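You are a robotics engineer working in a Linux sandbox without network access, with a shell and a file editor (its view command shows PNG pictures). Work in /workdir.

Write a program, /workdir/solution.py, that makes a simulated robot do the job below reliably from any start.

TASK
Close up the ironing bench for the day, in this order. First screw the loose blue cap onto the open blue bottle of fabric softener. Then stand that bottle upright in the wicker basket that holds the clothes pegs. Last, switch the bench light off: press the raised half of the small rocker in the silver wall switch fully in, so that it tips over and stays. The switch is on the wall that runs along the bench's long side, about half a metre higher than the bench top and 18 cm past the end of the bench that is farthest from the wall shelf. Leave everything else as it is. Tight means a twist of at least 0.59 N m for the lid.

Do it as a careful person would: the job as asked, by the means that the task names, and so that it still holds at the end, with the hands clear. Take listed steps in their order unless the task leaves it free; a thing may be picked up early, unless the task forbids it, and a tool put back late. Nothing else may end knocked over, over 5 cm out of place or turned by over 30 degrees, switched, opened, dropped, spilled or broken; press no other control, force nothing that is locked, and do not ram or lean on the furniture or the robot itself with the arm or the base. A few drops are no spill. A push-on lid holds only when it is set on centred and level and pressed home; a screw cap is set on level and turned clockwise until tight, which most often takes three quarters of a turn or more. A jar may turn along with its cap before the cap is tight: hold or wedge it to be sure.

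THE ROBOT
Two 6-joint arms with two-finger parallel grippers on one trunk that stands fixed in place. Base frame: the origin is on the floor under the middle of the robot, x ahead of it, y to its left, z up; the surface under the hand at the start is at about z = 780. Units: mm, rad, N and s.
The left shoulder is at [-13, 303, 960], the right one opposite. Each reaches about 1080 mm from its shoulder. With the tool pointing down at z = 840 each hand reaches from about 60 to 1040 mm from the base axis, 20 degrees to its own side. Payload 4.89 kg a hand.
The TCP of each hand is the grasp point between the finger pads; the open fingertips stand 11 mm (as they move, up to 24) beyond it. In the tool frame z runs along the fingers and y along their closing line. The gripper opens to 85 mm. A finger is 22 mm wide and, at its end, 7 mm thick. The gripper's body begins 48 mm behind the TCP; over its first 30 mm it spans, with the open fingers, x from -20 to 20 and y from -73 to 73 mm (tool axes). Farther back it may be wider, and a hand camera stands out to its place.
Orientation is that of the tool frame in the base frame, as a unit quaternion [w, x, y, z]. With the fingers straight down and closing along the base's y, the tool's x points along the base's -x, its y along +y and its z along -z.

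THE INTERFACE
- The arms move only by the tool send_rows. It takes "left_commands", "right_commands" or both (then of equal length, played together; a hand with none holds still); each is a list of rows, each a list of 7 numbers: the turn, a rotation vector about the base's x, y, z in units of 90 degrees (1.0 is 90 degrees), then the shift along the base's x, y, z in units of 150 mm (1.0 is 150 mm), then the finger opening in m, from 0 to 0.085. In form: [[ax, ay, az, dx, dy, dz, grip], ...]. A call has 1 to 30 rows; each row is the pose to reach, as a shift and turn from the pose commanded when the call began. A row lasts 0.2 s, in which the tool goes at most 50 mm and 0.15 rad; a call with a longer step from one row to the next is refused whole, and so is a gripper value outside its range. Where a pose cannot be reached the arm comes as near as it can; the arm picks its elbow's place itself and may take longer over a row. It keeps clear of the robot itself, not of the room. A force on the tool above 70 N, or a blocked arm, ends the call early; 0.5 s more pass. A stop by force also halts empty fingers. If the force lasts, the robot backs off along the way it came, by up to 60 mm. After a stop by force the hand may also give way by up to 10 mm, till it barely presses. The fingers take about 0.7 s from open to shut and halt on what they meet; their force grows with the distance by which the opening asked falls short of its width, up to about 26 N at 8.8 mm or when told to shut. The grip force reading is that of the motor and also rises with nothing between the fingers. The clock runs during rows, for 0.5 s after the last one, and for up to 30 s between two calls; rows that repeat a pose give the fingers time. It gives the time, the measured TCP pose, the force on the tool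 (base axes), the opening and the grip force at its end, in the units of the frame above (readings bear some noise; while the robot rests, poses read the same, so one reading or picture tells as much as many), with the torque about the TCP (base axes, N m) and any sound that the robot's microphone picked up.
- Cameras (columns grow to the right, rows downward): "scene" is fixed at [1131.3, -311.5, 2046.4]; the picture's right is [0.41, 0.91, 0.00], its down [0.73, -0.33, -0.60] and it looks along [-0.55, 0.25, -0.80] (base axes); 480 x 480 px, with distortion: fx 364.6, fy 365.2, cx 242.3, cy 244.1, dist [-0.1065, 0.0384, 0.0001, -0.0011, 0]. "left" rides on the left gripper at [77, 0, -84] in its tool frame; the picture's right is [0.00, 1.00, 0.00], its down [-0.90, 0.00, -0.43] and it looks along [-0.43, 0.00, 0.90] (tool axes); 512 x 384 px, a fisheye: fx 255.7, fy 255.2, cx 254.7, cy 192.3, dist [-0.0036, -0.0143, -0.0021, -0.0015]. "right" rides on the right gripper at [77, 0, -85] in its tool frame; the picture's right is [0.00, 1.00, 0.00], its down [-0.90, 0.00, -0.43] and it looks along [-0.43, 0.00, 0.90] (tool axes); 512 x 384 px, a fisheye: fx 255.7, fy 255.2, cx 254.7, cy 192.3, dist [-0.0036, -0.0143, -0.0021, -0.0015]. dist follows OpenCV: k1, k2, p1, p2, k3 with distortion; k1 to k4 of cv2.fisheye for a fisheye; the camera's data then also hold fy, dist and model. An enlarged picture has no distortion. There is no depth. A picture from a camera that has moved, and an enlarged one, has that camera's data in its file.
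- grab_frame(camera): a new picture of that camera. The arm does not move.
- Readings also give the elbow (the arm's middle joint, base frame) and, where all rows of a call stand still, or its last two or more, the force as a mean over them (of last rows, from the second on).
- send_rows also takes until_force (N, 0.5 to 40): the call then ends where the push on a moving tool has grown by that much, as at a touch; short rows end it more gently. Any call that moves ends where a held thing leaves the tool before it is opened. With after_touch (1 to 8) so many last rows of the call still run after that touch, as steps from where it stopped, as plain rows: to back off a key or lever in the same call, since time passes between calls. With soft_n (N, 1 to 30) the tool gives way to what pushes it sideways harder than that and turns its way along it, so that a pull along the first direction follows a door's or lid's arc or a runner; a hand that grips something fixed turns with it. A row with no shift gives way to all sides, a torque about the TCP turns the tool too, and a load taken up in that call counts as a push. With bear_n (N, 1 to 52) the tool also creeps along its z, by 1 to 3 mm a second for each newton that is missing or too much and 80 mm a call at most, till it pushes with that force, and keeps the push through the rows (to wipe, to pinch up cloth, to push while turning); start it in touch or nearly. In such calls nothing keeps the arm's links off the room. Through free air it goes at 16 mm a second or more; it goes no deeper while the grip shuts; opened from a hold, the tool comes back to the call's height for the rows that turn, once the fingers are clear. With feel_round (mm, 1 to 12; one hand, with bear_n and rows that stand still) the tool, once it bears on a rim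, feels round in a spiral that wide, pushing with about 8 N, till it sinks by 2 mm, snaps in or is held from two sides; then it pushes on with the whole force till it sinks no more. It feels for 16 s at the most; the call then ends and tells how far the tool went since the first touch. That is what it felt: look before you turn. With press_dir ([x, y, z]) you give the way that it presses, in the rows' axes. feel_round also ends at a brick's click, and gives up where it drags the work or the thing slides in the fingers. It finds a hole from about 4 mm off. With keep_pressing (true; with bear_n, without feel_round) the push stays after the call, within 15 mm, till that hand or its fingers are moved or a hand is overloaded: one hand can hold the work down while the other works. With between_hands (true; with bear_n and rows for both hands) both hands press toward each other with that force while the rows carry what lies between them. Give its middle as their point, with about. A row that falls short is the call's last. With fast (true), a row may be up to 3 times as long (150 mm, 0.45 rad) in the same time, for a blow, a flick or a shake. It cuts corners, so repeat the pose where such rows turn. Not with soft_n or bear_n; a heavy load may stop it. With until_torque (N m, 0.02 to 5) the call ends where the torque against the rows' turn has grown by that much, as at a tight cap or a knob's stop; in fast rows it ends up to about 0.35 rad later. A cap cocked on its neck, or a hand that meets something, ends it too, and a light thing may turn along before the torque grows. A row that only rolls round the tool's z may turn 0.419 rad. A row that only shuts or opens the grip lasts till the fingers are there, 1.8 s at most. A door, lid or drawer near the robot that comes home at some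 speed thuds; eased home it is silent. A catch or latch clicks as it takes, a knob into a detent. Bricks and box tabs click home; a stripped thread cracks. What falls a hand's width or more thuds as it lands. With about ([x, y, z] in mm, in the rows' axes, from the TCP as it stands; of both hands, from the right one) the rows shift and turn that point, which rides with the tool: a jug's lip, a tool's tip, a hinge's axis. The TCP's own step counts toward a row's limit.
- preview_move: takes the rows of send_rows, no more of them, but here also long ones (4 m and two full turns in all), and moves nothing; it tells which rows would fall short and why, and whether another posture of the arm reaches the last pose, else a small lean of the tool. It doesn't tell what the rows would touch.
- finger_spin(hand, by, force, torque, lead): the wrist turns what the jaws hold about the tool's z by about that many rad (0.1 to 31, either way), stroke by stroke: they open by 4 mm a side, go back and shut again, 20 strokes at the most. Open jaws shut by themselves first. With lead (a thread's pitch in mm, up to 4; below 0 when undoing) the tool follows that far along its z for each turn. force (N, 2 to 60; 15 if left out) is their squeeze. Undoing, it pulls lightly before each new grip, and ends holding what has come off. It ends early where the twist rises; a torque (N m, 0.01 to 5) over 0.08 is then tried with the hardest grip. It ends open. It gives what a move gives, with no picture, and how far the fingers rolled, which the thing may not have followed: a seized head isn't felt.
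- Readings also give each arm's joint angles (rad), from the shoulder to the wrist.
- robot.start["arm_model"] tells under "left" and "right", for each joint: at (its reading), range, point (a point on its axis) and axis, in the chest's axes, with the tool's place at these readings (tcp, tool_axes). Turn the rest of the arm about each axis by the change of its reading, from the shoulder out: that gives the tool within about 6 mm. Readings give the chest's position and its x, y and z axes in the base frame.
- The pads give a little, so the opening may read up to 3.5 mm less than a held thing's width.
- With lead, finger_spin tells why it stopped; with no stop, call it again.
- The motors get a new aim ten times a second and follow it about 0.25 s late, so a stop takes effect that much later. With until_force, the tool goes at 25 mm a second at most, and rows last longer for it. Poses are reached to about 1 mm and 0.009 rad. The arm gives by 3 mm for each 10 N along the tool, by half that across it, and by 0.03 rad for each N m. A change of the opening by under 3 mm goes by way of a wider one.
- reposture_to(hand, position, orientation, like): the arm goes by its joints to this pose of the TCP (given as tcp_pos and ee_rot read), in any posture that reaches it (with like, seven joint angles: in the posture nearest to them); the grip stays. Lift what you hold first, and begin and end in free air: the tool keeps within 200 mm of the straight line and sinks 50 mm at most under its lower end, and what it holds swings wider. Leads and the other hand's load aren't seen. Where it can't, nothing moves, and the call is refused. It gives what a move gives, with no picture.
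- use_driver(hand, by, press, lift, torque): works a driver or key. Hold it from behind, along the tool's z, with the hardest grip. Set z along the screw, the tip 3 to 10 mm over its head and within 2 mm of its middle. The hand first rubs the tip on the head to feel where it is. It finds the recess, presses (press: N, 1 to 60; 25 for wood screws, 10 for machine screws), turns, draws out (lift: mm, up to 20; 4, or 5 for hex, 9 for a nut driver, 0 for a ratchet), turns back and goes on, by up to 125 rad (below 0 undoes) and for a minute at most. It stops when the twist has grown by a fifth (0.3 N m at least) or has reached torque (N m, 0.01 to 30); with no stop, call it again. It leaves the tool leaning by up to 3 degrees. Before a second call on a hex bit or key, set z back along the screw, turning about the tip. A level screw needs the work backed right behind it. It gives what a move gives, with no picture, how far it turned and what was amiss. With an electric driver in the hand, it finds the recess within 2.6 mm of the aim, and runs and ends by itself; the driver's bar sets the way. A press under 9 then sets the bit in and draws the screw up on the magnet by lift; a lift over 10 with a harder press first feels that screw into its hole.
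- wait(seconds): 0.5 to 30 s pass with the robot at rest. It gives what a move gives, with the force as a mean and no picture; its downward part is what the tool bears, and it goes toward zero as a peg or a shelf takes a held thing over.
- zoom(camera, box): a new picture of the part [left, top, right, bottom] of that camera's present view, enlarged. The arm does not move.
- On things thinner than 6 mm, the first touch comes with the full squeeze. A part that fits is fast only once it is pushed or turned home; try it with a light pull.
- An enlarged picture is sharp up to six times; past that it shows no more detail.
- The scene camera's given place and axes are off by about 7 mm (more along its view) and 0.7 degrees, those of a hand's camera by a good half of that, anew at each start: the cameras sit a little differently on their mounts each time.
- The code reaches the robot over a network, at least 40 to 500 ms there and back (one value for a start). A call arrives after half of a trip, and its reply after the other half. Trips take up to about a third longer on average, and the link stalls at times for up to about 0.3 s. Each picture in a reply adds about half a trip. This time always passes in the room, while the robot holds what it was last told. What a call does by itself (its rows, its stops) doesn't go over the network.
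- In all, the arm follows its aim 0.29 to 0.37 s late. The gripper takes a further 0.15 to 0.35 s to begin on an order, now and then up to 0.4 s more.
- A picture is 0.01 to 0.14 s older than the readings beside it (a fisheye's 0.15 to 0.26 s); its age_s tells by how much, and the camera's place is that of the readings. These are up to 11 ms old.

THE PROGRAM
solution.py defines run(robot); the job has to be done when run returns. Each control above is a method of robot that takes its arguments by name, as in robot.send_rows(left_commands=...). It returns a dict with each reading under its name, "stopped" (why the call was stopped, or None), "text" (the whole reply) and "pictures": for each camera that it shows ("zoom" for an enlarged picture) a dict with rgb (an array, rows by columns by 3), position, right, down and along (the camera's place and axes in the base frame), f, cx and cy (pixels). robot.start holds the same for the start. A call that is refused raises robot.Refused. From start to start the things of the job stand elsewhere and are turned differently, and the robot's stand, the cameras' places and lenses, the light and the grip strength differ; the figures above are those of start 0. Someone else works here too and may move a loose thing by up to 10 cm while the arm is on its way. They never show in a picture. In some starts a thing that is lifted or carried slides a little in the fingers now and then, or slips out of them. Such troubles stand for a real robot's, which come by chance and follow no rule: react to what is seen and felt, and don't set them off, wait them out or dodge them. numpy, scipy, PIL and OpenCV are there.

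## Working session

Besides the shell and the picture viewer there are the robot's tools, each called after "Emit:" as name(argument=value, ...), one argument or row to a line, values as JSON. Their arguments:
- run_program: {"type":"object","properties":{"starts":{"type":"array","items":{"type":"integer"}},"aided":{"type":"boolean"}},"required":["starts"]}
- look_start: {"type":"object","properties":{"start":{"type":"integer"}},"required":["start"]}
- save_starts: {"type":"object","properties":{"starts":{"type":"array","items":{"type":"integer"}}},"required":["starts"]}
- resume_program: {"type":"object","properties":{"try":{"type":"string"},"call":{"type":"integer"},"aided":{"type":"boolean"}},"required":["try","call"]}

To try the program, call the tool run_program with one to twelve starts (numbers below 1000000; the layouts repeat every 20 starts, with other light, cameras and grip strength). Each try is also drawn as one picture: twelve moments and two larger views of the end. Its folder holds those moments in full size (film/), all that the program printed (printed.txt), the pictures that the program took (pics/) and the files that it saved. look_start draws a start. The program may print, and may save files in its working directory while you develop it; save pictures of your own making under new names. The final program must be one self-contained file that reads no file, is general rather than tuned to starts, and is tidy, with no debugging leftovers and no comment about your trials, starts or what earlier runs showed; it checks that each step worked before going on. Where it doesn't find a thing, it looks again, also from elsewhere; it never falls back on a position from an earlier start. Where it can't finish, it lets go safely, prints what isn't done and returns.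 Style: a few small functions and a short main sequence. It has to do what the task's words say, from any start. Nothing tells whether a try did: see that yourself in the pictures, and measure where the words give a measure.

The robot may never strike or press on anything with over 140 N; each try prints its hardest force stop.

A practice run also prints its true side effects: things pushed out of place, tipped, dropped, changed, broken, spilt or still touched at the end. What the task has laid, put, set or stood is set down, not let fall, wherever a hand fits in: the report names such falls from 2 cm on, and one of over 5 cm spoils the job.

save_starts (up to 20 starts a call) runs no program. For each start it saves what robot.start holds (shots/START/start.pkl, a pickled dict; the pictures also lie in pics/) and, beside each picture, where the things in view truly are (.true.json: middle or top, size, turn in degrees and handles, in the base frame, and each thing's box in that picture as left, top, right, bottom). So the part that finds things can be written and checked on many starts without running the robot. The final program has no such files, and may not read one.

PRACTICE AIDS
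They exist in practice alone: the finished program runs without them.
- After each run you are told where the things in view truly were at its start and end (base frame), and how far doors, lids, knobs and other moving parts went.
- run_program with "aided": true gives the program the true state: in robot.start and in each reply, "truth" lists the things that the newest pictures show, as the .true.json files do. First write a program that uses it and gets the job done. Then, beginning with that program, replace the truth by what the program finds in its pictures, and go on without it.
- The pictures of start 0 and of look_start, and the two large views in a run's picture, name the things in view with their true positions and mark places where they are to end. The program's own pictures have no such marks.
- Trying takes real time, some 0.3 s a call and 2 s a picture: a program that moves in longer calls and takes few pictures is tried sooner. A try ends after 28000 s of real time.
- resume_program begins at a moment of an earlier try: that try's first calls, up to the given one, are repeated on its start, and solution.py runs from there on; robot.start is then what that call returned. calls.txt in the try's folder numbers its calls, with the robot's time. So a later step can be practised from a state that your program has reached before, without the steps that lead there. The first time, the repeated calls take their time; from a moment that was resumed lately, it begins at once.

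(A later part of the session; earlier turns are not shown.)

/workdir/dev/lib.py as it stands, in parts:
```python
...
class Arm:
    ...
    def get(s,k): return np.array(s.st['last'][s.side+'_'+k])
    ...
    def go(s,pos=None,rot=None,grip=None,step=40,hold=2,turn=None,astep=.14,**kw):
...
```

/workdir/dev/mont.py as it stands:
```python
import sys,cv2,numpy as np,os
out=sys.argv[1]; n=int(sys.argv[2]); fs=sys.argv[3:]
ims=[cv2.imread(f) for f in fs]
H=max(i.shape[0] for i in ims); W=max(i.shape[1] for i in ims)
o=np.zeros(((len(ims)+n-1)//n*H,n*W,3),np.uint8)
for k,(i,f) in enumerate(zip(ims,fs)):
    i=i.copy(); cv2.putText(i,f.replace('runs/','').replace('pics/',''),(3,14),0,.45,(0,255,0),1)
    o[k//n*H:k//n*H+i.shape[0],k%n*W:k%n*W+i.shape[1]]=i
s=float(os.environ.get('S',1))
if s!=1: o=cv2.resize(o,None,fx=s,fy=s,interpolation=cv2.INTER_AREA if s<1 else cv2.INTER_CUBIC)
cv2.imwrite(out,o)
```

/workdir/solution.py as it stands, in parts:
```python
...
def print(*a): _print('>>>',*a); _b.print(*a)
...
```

View /workdir/runs/018_start25/film.png

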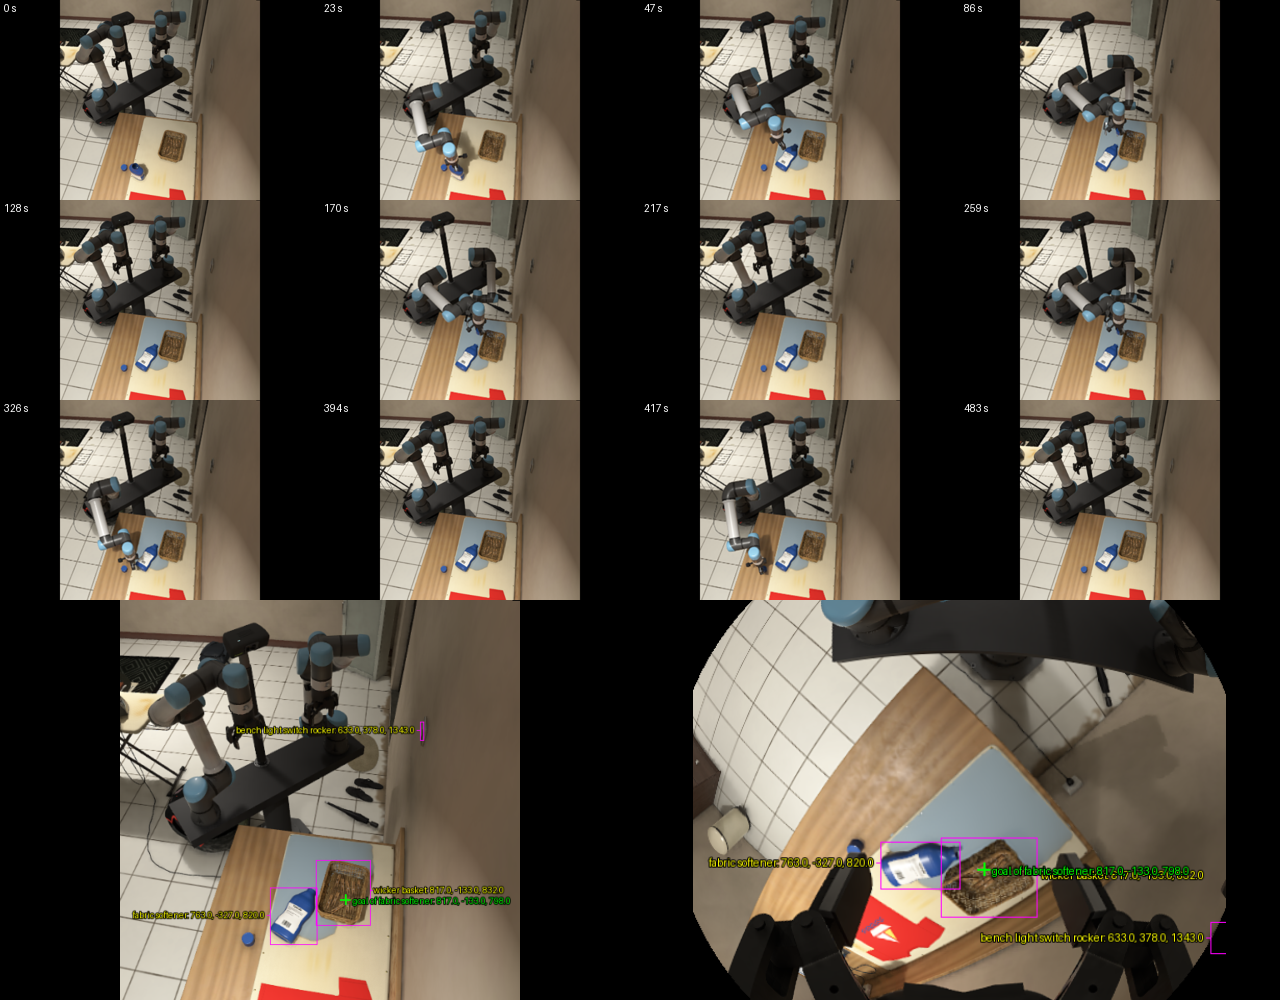

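```bash
cd /workdir; for s in 32 18 34 36 37; do echo == $s; grep -A3 -E "carry>take>grip|carry>move|carry>in_hand>in_hand" runs/018_start$s/log.txt | grep -E "carry>take>grip|carry>move|TRUE fab|in_hand [0-9-]|match_shape" | sed -E 's/ q6.*//; s/ +/ /g' | cut -c1-150; done | head -150
```

```text
== 32
13 23.6 ready_bottle>carry>take>grip l [931.3, 198.3, 1033.3] F [0.1, -0.7, 2.8] T [0.1, -0.07, -0.04] w 44.2 27.9
 TRUE fabric softener [926.0, 198.0, 919.0] -45.0 0
 match_shape 0.88 [931.3 198.3 781.8 137.8] 0.0s
 in_hand 0.00 0.00 -251.50 0.1s
16 29.8 ready_bottle>carry>move l [669.4, 59.7, 1066.7] F [0.9, 0.1, -5.3] T [0.01, -0.02, 0.03] w 42.6 25.7
 TRUE fabric softener [666.0, 55.0, 949.0] 8.0 0
 match_shape 0.86 [669.4 59.7 811.7 4.8] 0.0s
 in_hand 0.00 0.00 -255.00 0.1s
22 40.8 ready_bottle>carry>move l [641.5, 28.1, 1098.2] F [0.2, -0.4, 0.1] T [-0.01, 0.03, 0.03] w 85.2 0.0
 match_shape 0.89 [668. 51.8 780. 10.2] 0.1s
35 72.4 fetch_cap>look_from_near>plan_grasp>carry>take>grip l [900.7, 70.2, 809.4] F [-0.5, 0.5, 0.0] T [0.05, 0.0, -0.02] w 49.8 28.9
 match_shape 0.87 [900.7 70.2 778.1 0. ] 0.0s
 in_hand 0.00 0.00 -31.25 0.0s
37 76.4 fetch_cap>look_from_near>plan_grasp>carry>move l [848.3, 177.1, 850.2] F [0.3, -0.6, 0.0] T [-0.01, 0.03, 0.03] w 49.8 28.2
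 match_shape 0.82 [848.3 177.1 819.5 0. ] 0.0s
 in_hand 0.00 0.00 -30.75 0.0s
42 86.6 fetch_cap>look_from_near>plan_grasp>carry>move l [829.3, 188.7, 898.1] F [-0.2, -0.1, -0.7] T [0.02, -0.02, 0.02] w 85.5 0.1
 match_shape 0.00 [848. 20.8 780. 0. ] 0.0s
100 206.5 stand_in_basket>carry>take>grip l [669.1, 54.4, 1017.7] F [0.1, 0.8, 0.8] T [-0.04, 0.01, -0.03] w 48.8 28.5
 match_shape 0.80 [669.1 54.4 775. 5. ] 0.1s
 in_hand 0.00 0.00 -242.75 0.1s
103 212.3 stand_in_basket>carry>move l [743.6, 277.0, 1062.3] F [-1.1, -2.3, -0.4] T [-0.46, 0.04, -0.03] w 49.5 28.8
 TRUE fabric softener [743.0, 273.0, 919.0] 29.0 2
 match_shape 0.74 [743.6 277. 782.8 36. ] 0.1s
 in_hand 0.00 0.00 -279.50 0.1s
127 257.2 stand_in_basket>carry>take>grip l [670.4, 51.5, 1019.4] F [0.0, -0.8, 2.5] T [0.04, -0.04, 0.0] w 48.9 28.4
 TRUE fabric softener [669.0, 52.0, 912.0] 4.0 0
 match_shape 0.82 [670.4 51.5 775.4 2.4] 0.0s
 in_hand 0.00 0.00 -244.00 0.1s
130 263.2 stand_in_basket>carry>move l [746.5, 285.4, 1058.0] F [-0.9, -0.7, -6.9] T [0.0, -0.01, 0.0] w 48.9 28.2
 TRUE fabric softener [746.0, 286.0, 950.0] 29.0 1
 match_shape 0.83 [746.5 285.4 813.5 26.4] 0.0s
 in_hand 0.00 0.00 -244.50 0.1s
133 267.2 stand_in_basket>carry>move l [747.7, 285.4, 1155.1] F [-0.6, -0.9, -6.5] T [-0.04, 0.0, -0.01] w 48.3 28.2
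 TRUE fabric softener [747.0, 286.0, 1047.0] 29.0 0
 match_shape 0.85 [747.7 285.4 910.8 26.8] 0.0s
 in_hand 0.00 0.00 -244.25 0.1s
136 272.2 stand_in_basket>carry>move l [804.9, 459.0, 1154.6] F [-0.1, -0.6, -6.3] T [0.0, 0.0, 0.03] w 48.3 28.3
 TRUE fabric softener [804.0, 459.0, 1047.0] 47.0 0
 match_shape 0.82 [804.9 459. 910.6 46.4] 0.0s
 in_hand 0.00 0.00 -244.00 0.1s
142 286.1 stand_in_basket>carry>move l [804.8, 457.1, 1127.1] F [-0.5, -0.5, -0.5] T [0.0, 0.0, 0.0] w 85.2 0.1
 match_shape 0.83 [803.8 458. 805. 41.8] 0.1s
== 18
16 21.1 ready_bottle>carry>take>grip r [775.2, -393.4, 1031.0] F [0.3, -0.4, -0.5] T [0.01, 0.0, -0.03] w 45.5 43.5
 TRUE fabric softener [780.0, -396.0, 919.0] 17.0 1
 match_shape 0.77 [ 775.2 -393.4 789.8 16. ] 0.0s
 in_hand 0.00 0.00 -241.25 0.1s
19 25.5 ready_bottle>carry>move r [774.3, -379.8, 1066.4] F [-0.5, 0.2, -7.0] T [0.03, 0.01, 0.01] w 45.5 42.7
 TRUE fabric softener [775.0, -386.0, 954.0] -49.0 1
 match_shape 0.73 [ 774.3 -379.8 825.9 123. ] 0.0s
 in_hand 0.00 0.00 -240.50 0.1s
25 34.6 ready_bottle>carry>move r [775.1, -380.7, 1116.6] F [0.4, -0.1, 0.0] T [-0.03, 0.01, -0.01] w 85.0 0.0
 match_shape 0.80 [ 778.2 -381.1 787. -53.2] 0.1s
90 156.9 stand_in_basket>carry>take>grip r [778.3, -388.4, 1024.0] F [1.1, 1.0, 2.4] T [0.27, -0.13, -0.03] w 49.9 43.0
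 TRUE fabric softener [774.0, -388.0, 919.0] -53.0 0
 match_shape 0.69 [ 778.3 -388.4 792. 123.8] 0.0s
 in_hand 0.00 0.00 -232.00 0.1s
93 160.3 stand_in_basket>carry>move r [822.8, -342.2, 1060.1] F [0.2, 0.1, -6.2] T [0.0, -0.05, -0.03] w 49.9 42.5
 TRUE fabric softener [817.0, -343.0, 954.0] -46.0 1
 match_shape 0.64 [ 822.8 -342.2 825.8 131. ] 0.1s
 in_hand 0.00 0.00 -234.25 0.1s
96 163.7 stand_in_basket>carry>move r [824.0, -342.1, 1158.0] F [-0.5, -0.2, -7.2] T [0.02, 0.0, -0.01] w 49.6 42.5
 TRUE fabric softener [818.0, -343.0, 1052.0] -46.0 1
 match_shape 0.66 [ 824. -342.1 924. 127.6] 0.0s
 in_hand 0.00 0.00 -234.00 0.1s
99 168.0 stand_in_basket>carry>move r [956.1, -200.6, 1156.4] F [0.3, 0.3, -7.4] T [0.01, -0.03, 0.01] w 49.6 41.3
 TRUE fabric softener [951.0, -203.0, 1050.0] -23.0 1
 match_shape 0.65 [ 956.1 -200.6 922.2 149.8] 0.1s
 in_hand 0.00 0.00 -234.25 0.1s
105 181.3 stand_in_basket>carry>move r [915.1, -216.3, 1117.1] F [0.4, 0.2, -0.3] T [0.01, -0.01, 0.01] w 85.2 0.0
 match_shape 0.76 [ 954.7 -202.6 805. 154. ] 0.1s
== 34
67 115.0 stand_in_basket>carry>take>grip r [667.7, -336.9, 1025.5] F [0.2, 1.0, -0.5] T [0.01, 0.01, 0.03] w 49.0 31.8
 TRUE fabric softener [662.0, -336.0, 919.0] 4.0 0
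 match_shape 0.66 [ 667.7 -336.9 780. 187.4] 0.1s
 in_hand 0.00 0.00 -245.50 0.1s
70 117.8 stand_in_basket>carry>move r [692.9, -318.2, 1059.0] F [-0.6, -0.2, -7.0] T [0.03, -0.08, 0.02] w 49.0 32.0
 TRUE fabric softener [688.0, -318.0, 952.0] 6.0 0
 match_shape 0.64 [ 692.9 -318.2 813. 190. ] 0.0s
 in_hand 0.00 0.00 -246.00 0.1s
73 121.0 stand_in_basket>carry>move r [691.7, -318.3, 1154.3] F [-0.3, 0.3, -6.0] T [-0.01, 0.01, 0.01] w 49.0 32.1
 TRUE fabric softener [687.0, -318.0, 1047.0] 6.0 0
 match_shape 0.66 [ 691.7 -318.3 908.5 8.4] 0.1s
 in_hand 0.00 0.00 -245.75 0.1s
76 125.2 stand_in_basket>carry>move r [831.6, -204.7, 1154.6] F [0.6, -0.7, -6.7] T [0.02, -0.01, -0.01] w 49.0 32.2
 TRUE fabric softener [827.0, -205.0, 1048.0] 19.0 0
 match_shape 0.66 [ 831.6 -204.7 909.1 21. ] 0.1s
 in_hand 0.00 0.00 -245.50 0.1s
82 138.1 stand_in_basket>carry>move r [811.1, -208.8, 1126.3] F [-0.6, 0.0, 0.7] T [0.01, -0.03, 0.04] w 85.2 0.1
 match_shape 0.81 [ 830. -206.8 805. 16.8] 0.1s
== 36
16 17.8 ready_bottle>carry>take>grip r [701.1, -257.8, 1032.0] F [0.8, -0.9, 0.0] T [0.0, -0.01, -0.06] w 44.1 28.5
 TRUE fabric softener [701.0, -258.0, 919.0] -135.0 0
 match_shape 0.78 [ 701.1 -257.8 781. 43.6] 0.0s
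 in_hand 0.00 0.00 -251.00 0.1s
19 21.7 ready_bottle>carry>move r [704.1, -249.5, 1067.6] F [-0.4, 0.3, -7.1] T [-0.04, -0.01, -0.02] w 44.1 28.2
 TRUE fabric softener [704.0, -250.0, 954.0] -71.0 0
 match_shape 0.83 [ 704.1 -249.5 816.6 -71.2] 0.0s
 in_hand 0.00 0.00 -251.00 0.1s
25 30.7 ready_bottle>carry>move r [704.6, -248.2, 1117.2] F [-0.3, -0.7, -0.5] T [-0.03, -0.02, -0.04] w 85.1 0.1
 match_shape 0.82 [ 704.6 -252.6 787. 111.2] 0.1s
91 154.8 stand_in_basket>carry>take>grip r [706.6, -250.0, 1027.0] F [-0.1, 2.1, 2.3] T [0.12, -0.15, 0.01] w 49.3 28.0
 TRUE fabric softener [705.0, -250.0, 919.0] -71.0 0
 match_shape 0.78 [ 706.6 -250. 784. 106. ] 0.1s
 in_hand 0.00 0.00 -243.00 0.1s
94 157.3 stand_in_basket>carry>move r [737.1, -241.2, 1061.0] F [-0.5, 0.1, -7.3] T [-0.03, -0.04, -0.03] w 49.3 27.7
 TRUE fabric softener [736.0, -242.0, 953.0] -73.0 0
 match_shape 0.76 [ 737.1 -241.2 818. 101. ] 0.0s
 in_hand 0.00 0.00 -243.00 0.1s
97 160.2 stand_in_basket>carry>move r [737.1, -241.3, 1154.6] F [0.3, 0.1, -6.4] T [0.01, 0.01, 0.01] w 48.8 27.6
 TRUE fabric softener [736.0, -242.0, 1046.0] -73.0 0
 match_shape 0.76 [ 737.1 -241.3 911.6 101. ] 0.0s
 in_hand 0.00 0.00 -243.00 0.1s
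100 164.2 stand_in_basket>carry>move r [943.4, -188.0, 1154.7] F [0.2, 0.1, -6.8] T [0.01, 0.0, 0.01] w 48.8 27.5
 TRUE fabric softener [941.0, -188.0, 1046.0] -86.0 1
 TRUE fabric softener [941.0, -188.0, 1046.0] -86.0 1
 match_shape 0.74 [ 943.4 -188. 911.7 77.8] 0.0s
 in_hand 0.00 0.00 -243.00 0.1s
106 176.0 stand_in_basket>carry>move r [902.1, -180.9, 1117.7] F [-0.4, 0.0, 0.2] T [0.01, -0.01, -0.03] w 85.3 0.1
 match_shape 0.67 [ 945.5 -193.7 805. 98.8] 0.1s
== 37
68 103.6 stand_in_basket>carry>take>grip r [714.6, -311.5, 1027.7] F [0.9, -1.2, 0.5] T [0.02, -0.04, -0.03] w 48.7 44.2
 TRUE fabric softener [714.0, -313.0, 919.0] 136.0 0
 match_shape 0.70 [ 714.6 -311.5 786. -42.4] 0.1s
 in_hand 0.00 0.00 -241.75 0.1s
71 105.9 stand_in_basket>carry>move r [730.6, -294.5, 1059.5] F [0.5, 0.3, -6.9] T [0.02, -0.03, 0.0] w 48.7 44.3
 TRUE fabric softener [729.0, -296.0, 951.0] 135.0 0
 match_shape 0.70 [ 730.6 -294.5 817.5 133.6] 0.1s
 in_hand 0.00 0.00 -242.00 0.1s
74 108.5 stand_in_basket>carry>move r [730.3, -294.6, 1156.1] F [0.2, 0.1, -6.9] T [0.0, -0.04, 0.02] w 48.7 43.7
 TRUE fabric softener [729.0, -296.0, 1047.0] 134.0 0
 match_shape 0.70 [ 730.3 -294.6 913.8 134.2] 0.1s
 in_hand 0.00 0.00 -242.25 0.1s
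77 112.4 stand_in_basket>carry>move r [860.9, -128.2, 1155.9] F [0.7, 0.2, -7.0] T [0.03, 0.02, 0.0] w 48.7 43.2
 TRUE fabric softener [860.0, -129.0, 1047.0] 121.0 0
 match_shape 0.69 [ 860.9 -128.2 913.4 120.4] 0.1s
 in_hand 0.00 0.00 -242.50 0.1s
83 123.9 stand_in_basket>carry>move r [838.8, -132.3, 1124.4] F [0.1, -0.1, -0.5] T [0.0, -0.02, 0.01] w 84.9 0.0
 match_shape 0.77 [ 861.5 -129.4 805. 123.2] 0.1s
```

```bash
cd /workdir; ls runs/018_start32/pics/*.png | sed 's/.*\///' | tr '\n' ' '; echo;  ls runs/018_start36/pics/*.png | sed 's/.*\///' | tr '\n' ' '; grep -n "" runs/018_start25/calls.txt | head -20 | cut -c1-150
```

```text
000_left.png 000_right.png 000_scene.png 001_scene.png 002_zoom.png 003_scene.png 004_zoom.png 005_scene.png 006_zoom.png 010_zoom.png 016_left.png 017_zoom.png 020_left.png 021_zoom.png 031_zoom.png 035_zoom.png 039_zoom.png 045_zoom.png 048_zoom.png 058_zoom.png 059_scene.png 060_zoom.png 063_zoom.png 070_zoom.png 077_zoom.png 080_zoom.png 084_zoom.png 085_zoom.png 113_scene.png 114_zoom.png 117_zoom.png 121_zoom.png 127_left.png 128_zoom.png 130_left.png 131_zoom.png 144_scene.png 145_zoom.png 148_zoom.png 151_zoom.png 157_left.png 158_zoom.png 160_left.png 162_zoom.png 164_left.png 165_zoom.png 167_left.png 168_zoom.png 174_zoom.png 177_zoom.png 181_scene.png 185_zoom.png 188_zoom.png 197_scene.png 205_scene.png 213_scene.png 
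000_left.png 000_right.png 000_scene.png 001_scene.png 002_zoom.png 003_scene.png 004_zoom.png 005_scene.png 006_zoom.png 009_zoom.png 013_zoom.png 019_right.png 020_zoom.png 023_right.png 024_zoom.png 033_zoom.png 037_zoom.png 040_zoom.png 044_zoom.png 050_zoom.png 058_zoom.png 060_zoom.png 064_zoom.png 065_zoom.png 095_scene.png 096_zoom.png 099_zoom.png 102_zoom.png 106_zoom.png 112_right.png 113_zoom.png 115_right.png 116_zoom.png 118_right.png 119_zoom.png 122_right.png 123_zoom.png 129_zoom.png 132_zoom.png 136_scene.png 140_zoom.png 143_zoom.png 152_scene.png 1:1 1.6 s grab_frame
2:2 2.0 s zoom
3:3 2.5 s grab_frame
4:4 2.9 s zoom
5:5 3.4 s grab_frame
6:6 3.8 s zoom
7:7 4.3 s preview_move
8:8 9.0 s send_rows
9:9 9.3 s zoom
10:10 9.9 s preview_move
11:11 16.2 s send_rows
12:12 20.7 s send_rows
13:13 23.0 s send_rows
14:14 23.3 s grab_frame
15:15 23.7 s zoom
16:16 26.4 s send_rows
17:17 28.9 s send_rows
18:18 31.4 s send_rows
19:19 31.6 s preview_move
20:20 36.9 s send_rows
```

```bash
cd /workdir; sed -n '/^42 /,/^56 /p' runs/018_start32/log.txt | cut -c1-170; python3 dev/mont.py v/a.png 3 runs/018_start32/pics/{160,164,167}_left.png runs/018_start36/pics/{115,118,122}_right.png
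```

```text
42 86.6 fetch_cap>look_from_near>plan_grasp>carry>move l [829.3, 188.7, 898.1] F [-0.2, -0.1, -0.7] T [0.02, -0.02, 0.02] w 85.5 0.1 q6 -23
44 92.0 fetch_cap>look_from_near>travel>move l [859.9, 253.6, 905.5] F [0.3, -0.3, -0.8] T [-0.04, -0.02, -0.02] w 85.5 0.0 q6 84
45 fetch_cap>look_from_near>close_up>zoom zoom {'camera': 'left', 'box': [88, 0, 265, 48]}
       match_shape 0.00 [848.   20.8 780.    0. ] 0.0s
46 fetch_cap>look_from_near>find>frame grab_frame {'camera': 'scene'}
47 fetch_cap>look_from_near>find>zoom zoom {'camera': 'scene', 'box': [271, 368, 328, 423]}
       match_shape 0.90 [845.8 178.5 787.    0. ] 0.0s
49 95.9 fetch_cap>look_from_near>travel>move l [857.1, 254.8, 906.1] F [-0.4, 0.1, -0.5] T [0.0, -0.03, 0.0] w 85.5 0.1 q6 84
50 fetch_cap>look_from_near>close_up>zoom zoom {'camera': 'left', 'box': [155, 0, 359, 177]}
       match_shape 0.93 [848.5 178.  787.    0. ] 0.0s
52 98.8 fetch_cap>take>travel>move l [850.5, 177.5, 889.6] F [0.2, -0.4, -1.0] T [0.0, 0.02, 0.0] w 85.5 0.1 q6 90
53 103.5 fetch_cap>take>move l [849.3, 177.3, 814.4] F [-0.5, 0.0, 0.7] T [0.05, -0.01, 0.0] w 85.5 0.2 q6 90
54 106.2 fetch_cap>take>grip l [849.3, 177.3, 814.5] F [0.5, 0.4, 0.7] T [-0.03, -0.05, 0.0] w 49.8 28.4 q6 90
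      TRUE lid [849.0, 177.0, 806.0] 90.0 0
55 fetch_cap>cap_in_hand>in_hand>in_hand>close_up>zoom zoom {'camera': 'left', 'box': [140, 147, 377, 369]}
       match_shape 0.93 [849.  179.3 782.5   0. ] 0.0s
       in_hand -0.25 2.00 -32.00 0.0s
56 109.2 fetch_cap>move l [849.7, 178.2, 874.5] F [0.1, 0.0, -1.4] T [-0.01, -0.01, 0.02] w 49.8 28.2 q6 90
```

View /workdir/v/a.png

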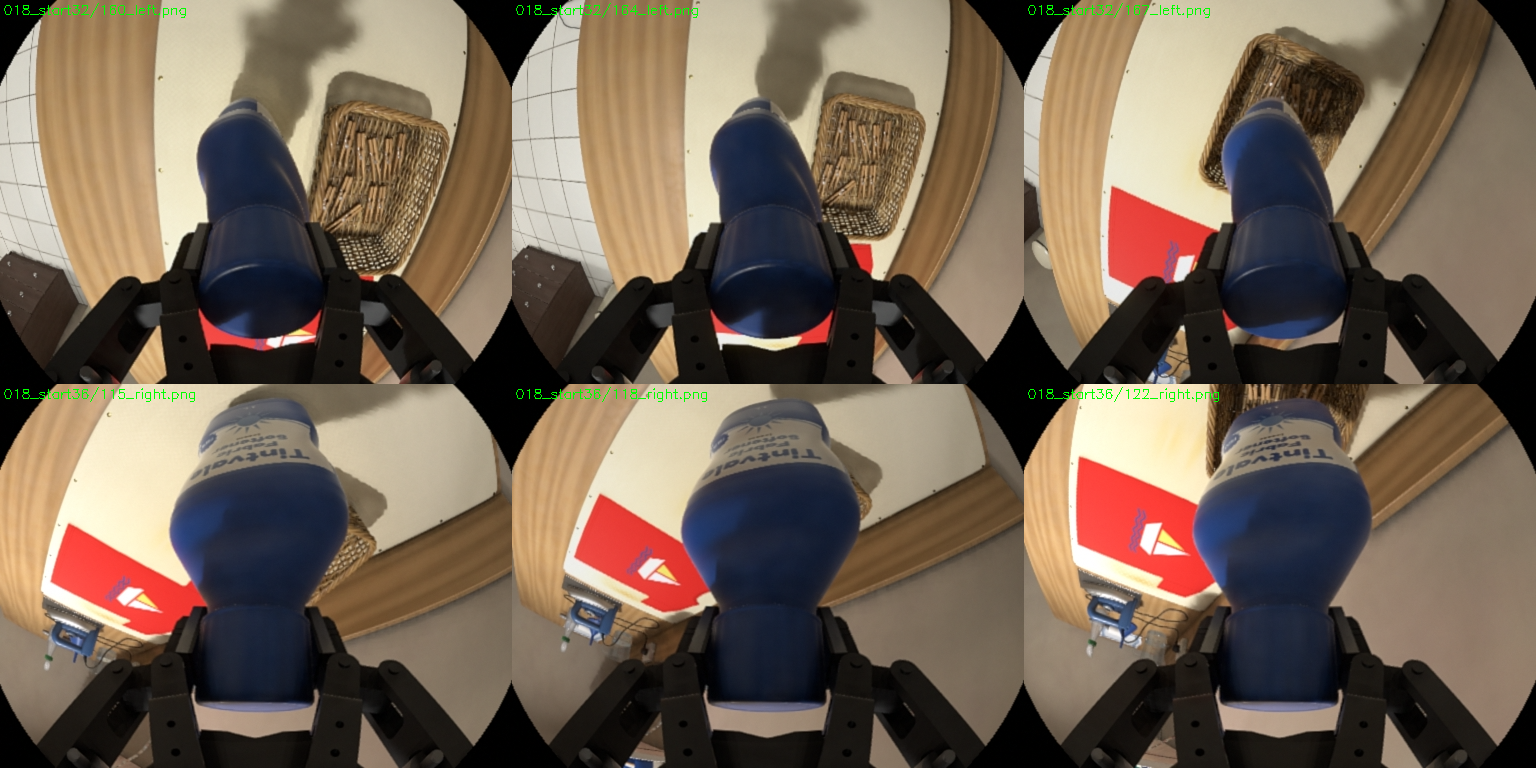

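```bash
cd /workdir; sed -n 50,62p dev/lib.py; cat > /tmp/e.py <<'E'

def run(robot):
    st={'last':robot.start}; R=Arm(robot,'right',st); R.grip=0
    p=R.pos
    for h in (4,6,8,10): R.go(p+[0,0,h],hold=3)
    print('sloped')
    R.go(p+[-80,80,-6],step=5,until_force=3)
    print(R.pos-p,[t for t in st['last'].get('truth') or [] if 'soft' in t['name']])
    R.go(R.pos+[0,0,10],hold=3)
    print('level')
    R.go(R.pos+[60,-60,0],step=5,until_force=2,turn=[0,0,.8])
    R.go(R.pos+[-60,60,0],step=5,until_force=1,turn=[0,0,-.8])
E
cat dev/lib.py /tmp/e.py > solution.py
```

```text
        ts=list(np.arange(1,n+1)/n)+[1]*hold; t0=0
        while ts:
            c,ts=ts[:30],ts[30:]
            r=s.rows([[*(w*(t-t0)/(np.pi/2)),*(d*(t-t0)/150),s.grip/1000] for t in c],**kw); t0=c[-1]
            if r['stopped']: break
        return r
    def cam(s):
        p=dict(s.st['cams'][s.side]); R=s.rot
        for k in('right','down','along'): p[k]=R.apply(p[k])
        p['position']=s.pos+R.apply(p['position']); return p
    def zoom(s,X,rad):
        return zoom(s.r,s.side,s.cam(),X,rad)
def zoom(robot,name,p,X,rad):
```

Emit:
resume_program(
  try="018_start25",
  call=13,
  aided=true,
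)

```text
start 25: the program ran to its end; ended at 43 s after 8 calls; force stops 0; side effects: fabric softener is still touched; picture: runs/019_start25/film.png
truly, at the start (base frame, mm): fabric softener middle [840.0, -489.0, 918.0], turned -154.0 degrees; wicker basket middle [817.0, -133.0, 832.0], turned 128.0 degrees; bench light switch rocker middle [633.0, 378.0, 1343.0], turned to 7.0 degrees (shut -7.0, open 7.0)
truly, at the end (base frame, mm): fabric softener middle [817.0, -466.0, 929.0], turned -152.0 degrees; wicker basket middle [817.0, -133.0, 832.0], turned 128.0 degrees; bench light switch rocker middle [633.0, 378.0, 1343.0], turned to 7.0 degrees (shut -7.0, open 7.0); lid middle [721.0, -552.0, 798.0], turned 45.0 degrees; clothes peg middle [804.0, -199.0, 800.0], turned 120.0 degrees; clothes peg middle [848.0, -191.0, 800.0], turned 87.0 degrees; clothes peg middle [811.0, -170.0, 800.0], turned 120.0 degrees; clothes peg middle [863.0, -144.0, 800.0], turned 135.0 degrees; clothes peg middle [877.0, -130.0, 800.0], turned 139.0 degrees; clothes peg middle [751.0, -111.0, 800.0], turned 126.0 degrees; clothes peg middle [780.0, -105.0, 800.0], turned 141.0 degrees
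truly, parts that move: bench light switch rocker turns from -7 (shut) to 7 (open) degrees: 7 at the start, 7 to 7 on the way, 7 at the end
 24.7 right [ 836.4 -488.  1033. ] F [ 0.6 -1.  -7.2] T [-0.03  0.01 -0.03] w 44.2 38.8 eul [  75.21   -0.14 -179.82] None []
 26.4 right [ 836.8 -487.9 1040.9] F [ 0.5  0.3 -6.8] T [-0.01  0.03  0.  ] w 44.0 38.4 eul [  75.21   -0.14 -179.82] None []
 28.1 right [ 836.1 -487.6 1040.1] F [ 0.2  0.7 -6.3] T [-0.01  0.   -0.03] w 44.0 38.8 eul [  75.21   -0.14 -179.82] None []
 29.8 right [ 835.7 -487.4 1042.3] F [ 0.5 -1.1 -7. ] T [ 0.   -0.01  0.  ] w 44.0 38.1 eul [  75.21   -0.14 -179.82] None []
sloped
 32.2 right [ 816.1 -468.5 1039.1] F [-0.6 -0.4  0.7] T [ 0.05 -0.01  0.02] w 45.2 0.1 eul [  75.21   -0.07 -179.91] stopped in row 8 (right hand): the force on the tool changed by as much as  []
[-20.   19.2   6.9] [{'name': 'fabric softener', 'centre': [817.0, -467.0, 918.0], 'size': [112.0, 66.0, 263.0], 'yaw': -152.0, 'tilt': 0, 'foot_top_z': [787.0, 1050.0]}]
 33.9 right [ 817.  -468.  1047.9] F [ 0.7  0.  -6.5] T [ 0.02  0.03 -0.01] w 42.7 39.7 eul [  75.21   -0.07 -179.91] None []
level
 38.6 right [ 877.  -527.3 1048.4] F [ 0.1 -0.6 -6.8] T [-0.02  0.   -0.01] w 42.7 39.6 eul [ 120.67   -0.14 -179.79] None []
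 43.3 right [ 816.  -467.2 1048.9] F [ 0.3  0.  -7.5] T [0.01 0.03 0.01] w 42.7 39.8 eul [ 75.21   0.16 179.98] None []
```

```bash
cd /workdir; for d in runs/017* runs/018*; do echo -n "$d "; grep -A2 -E "cap_in_hand>" $d/log.txt | grep -E "^ +(cap_)?in_hand" | sed -E 's/ +(cap_)?in_hand//; s/ [0-9.]+s//' | tr '\n' '|'; echo -n " seat calls: "; grep -E "^[0-9]+ [0-9.]+ seat_cap " $d/log.txt | wc -l | tr '\n' ' '; grep -A2 -E "fetch_cap>move|seat_cap>move" $d/log.txt | grep -E "fetch_cap>move|seat_cap>move|TRUE lid" | head -4 | sed -E 's/.*(move . |lid )\[([^]]*)\].*/\2/' | awk -F, '{if(NR%2){x=$1;y=$2;z=$3}else printf "(%.1f %.1f %.1f) ",$1-x,$2-y,$3-z}'; echo; done
```

```text
runs/017_start24  2.46 -1.25 32.00| 3.72 -0.48 31.00| seat calls: 2 (0.6 1.2 -11.3) (-0.8 0.9 -11.1) 
runs/017_start25  0.46 -0.19 22.00| 1.96 -0.49 16.50| seat calls: 2 (0.1 -0.7 -8.6) (0.3 0.2 -0.2) 
runs/017_start26  -0.60 1.10 36.50| 4.50 -0.27 32.25| seat calls: 3 (0.7 1.5 -9.8) (-1.0 0.5 -8.9) 
runs/017_start27  3.34 0.04 24.25| 4.25 0.02 24.00| seat calls: 0 (0.2 1.2 -12.1) (-1.0 0.4 -12.0) 
runs/017_start28  2.48 -0.57 27.75| seat calls: 0 (-0.3 -0.7 -12.2) (0.8 0.1 -12.7) 
runs/017_start29  2.13 -0.16 38.00| 3.66 -1.12 32.00| seat calls: 2 (-0.2 -0.5 -14.5) (1.4 -0.6 -10.6) 
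runs/017_start30  -0.81 -0.39 23.50| 1.67 0.12 21.50| seat calls: 2 (-0.3 -0.5 -10.1) (0.2 -0.4 -10.4) 
runs/017_start31  4.17 -0.43 31.00| 5.87 -1.34 30.00| seat calls: 0 (0.1 -0.2 -9.8) (-0.2 0.1 -9.4) 
runs/017_start32  -1.67 0.73 32.25| 1.50 -0.26 29.00| seat calls: 2 (0.0 0.5 -9.9) (-0.1 0.2 -10.1) 
runs/017_start33  3.84 -0.54 32.00| 4.51 -0.05 31.50| seat calls: 2 (-1.0 -3.2 -11.6) (3.6 -0.9 -11.9) 
runs/017_start34  3.02 -1.84 32.00| 2.89 -1.49 28.50| seat calls: 0 (0.1 0.3 -10.1) (-0.4 0.6 -6.7) 
runs/017_start35  2.46 0.08 35.00| 4.31 0.19 33.00| seat calls: 0 (0.0 -1.4 -11.5) (0.9 -1.1 -11.6) 
runs/018_start18  2.75 3.75 -24.25| 1.00 3.00 -22.00| seat calls: 2 (1.1 2.3 -10.3) (-2.4 0.8 -7.8) 
runs/018_start25  1.25 -3.25 -24.50| 3.25 -1.50 -25.50| 3.50 -0.25 -24.00| 4.75 1.50 -28.00| 4.25 -0.50 -24.00| seat calls: 0 (0.7 3.6 -12.0) (2.0 3.4 -12.5) 
runs/018_start32  -0.25 2.00 -32.00| -0.25 -1.25 -28.75| seat calls: 2 (0.3 -0.2 -9.5) (-0.4 0.5 -6.9) 
runs/018_start34  1.00 -3.50 -32.00| 1.25 -4.00 -31.00| seat calls: 0 (0.3 0.7 -10.2) (-0.8 0.9 -10.6) 
runs/018_start36  -0.50 -1.50 -33.75| 1.50 -4.50 -31.00| seat calls: 2 (0.6 0.9 -14.6) (-1.8 -0.1 -14.1) 
runs/018_start37  -1.75 -2.75 -29.00| -0.25 -2.00 -29.00| seat calls: 0 (0.1 -0.5 -12.8) (-40.5 272.3 243.4) 
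```

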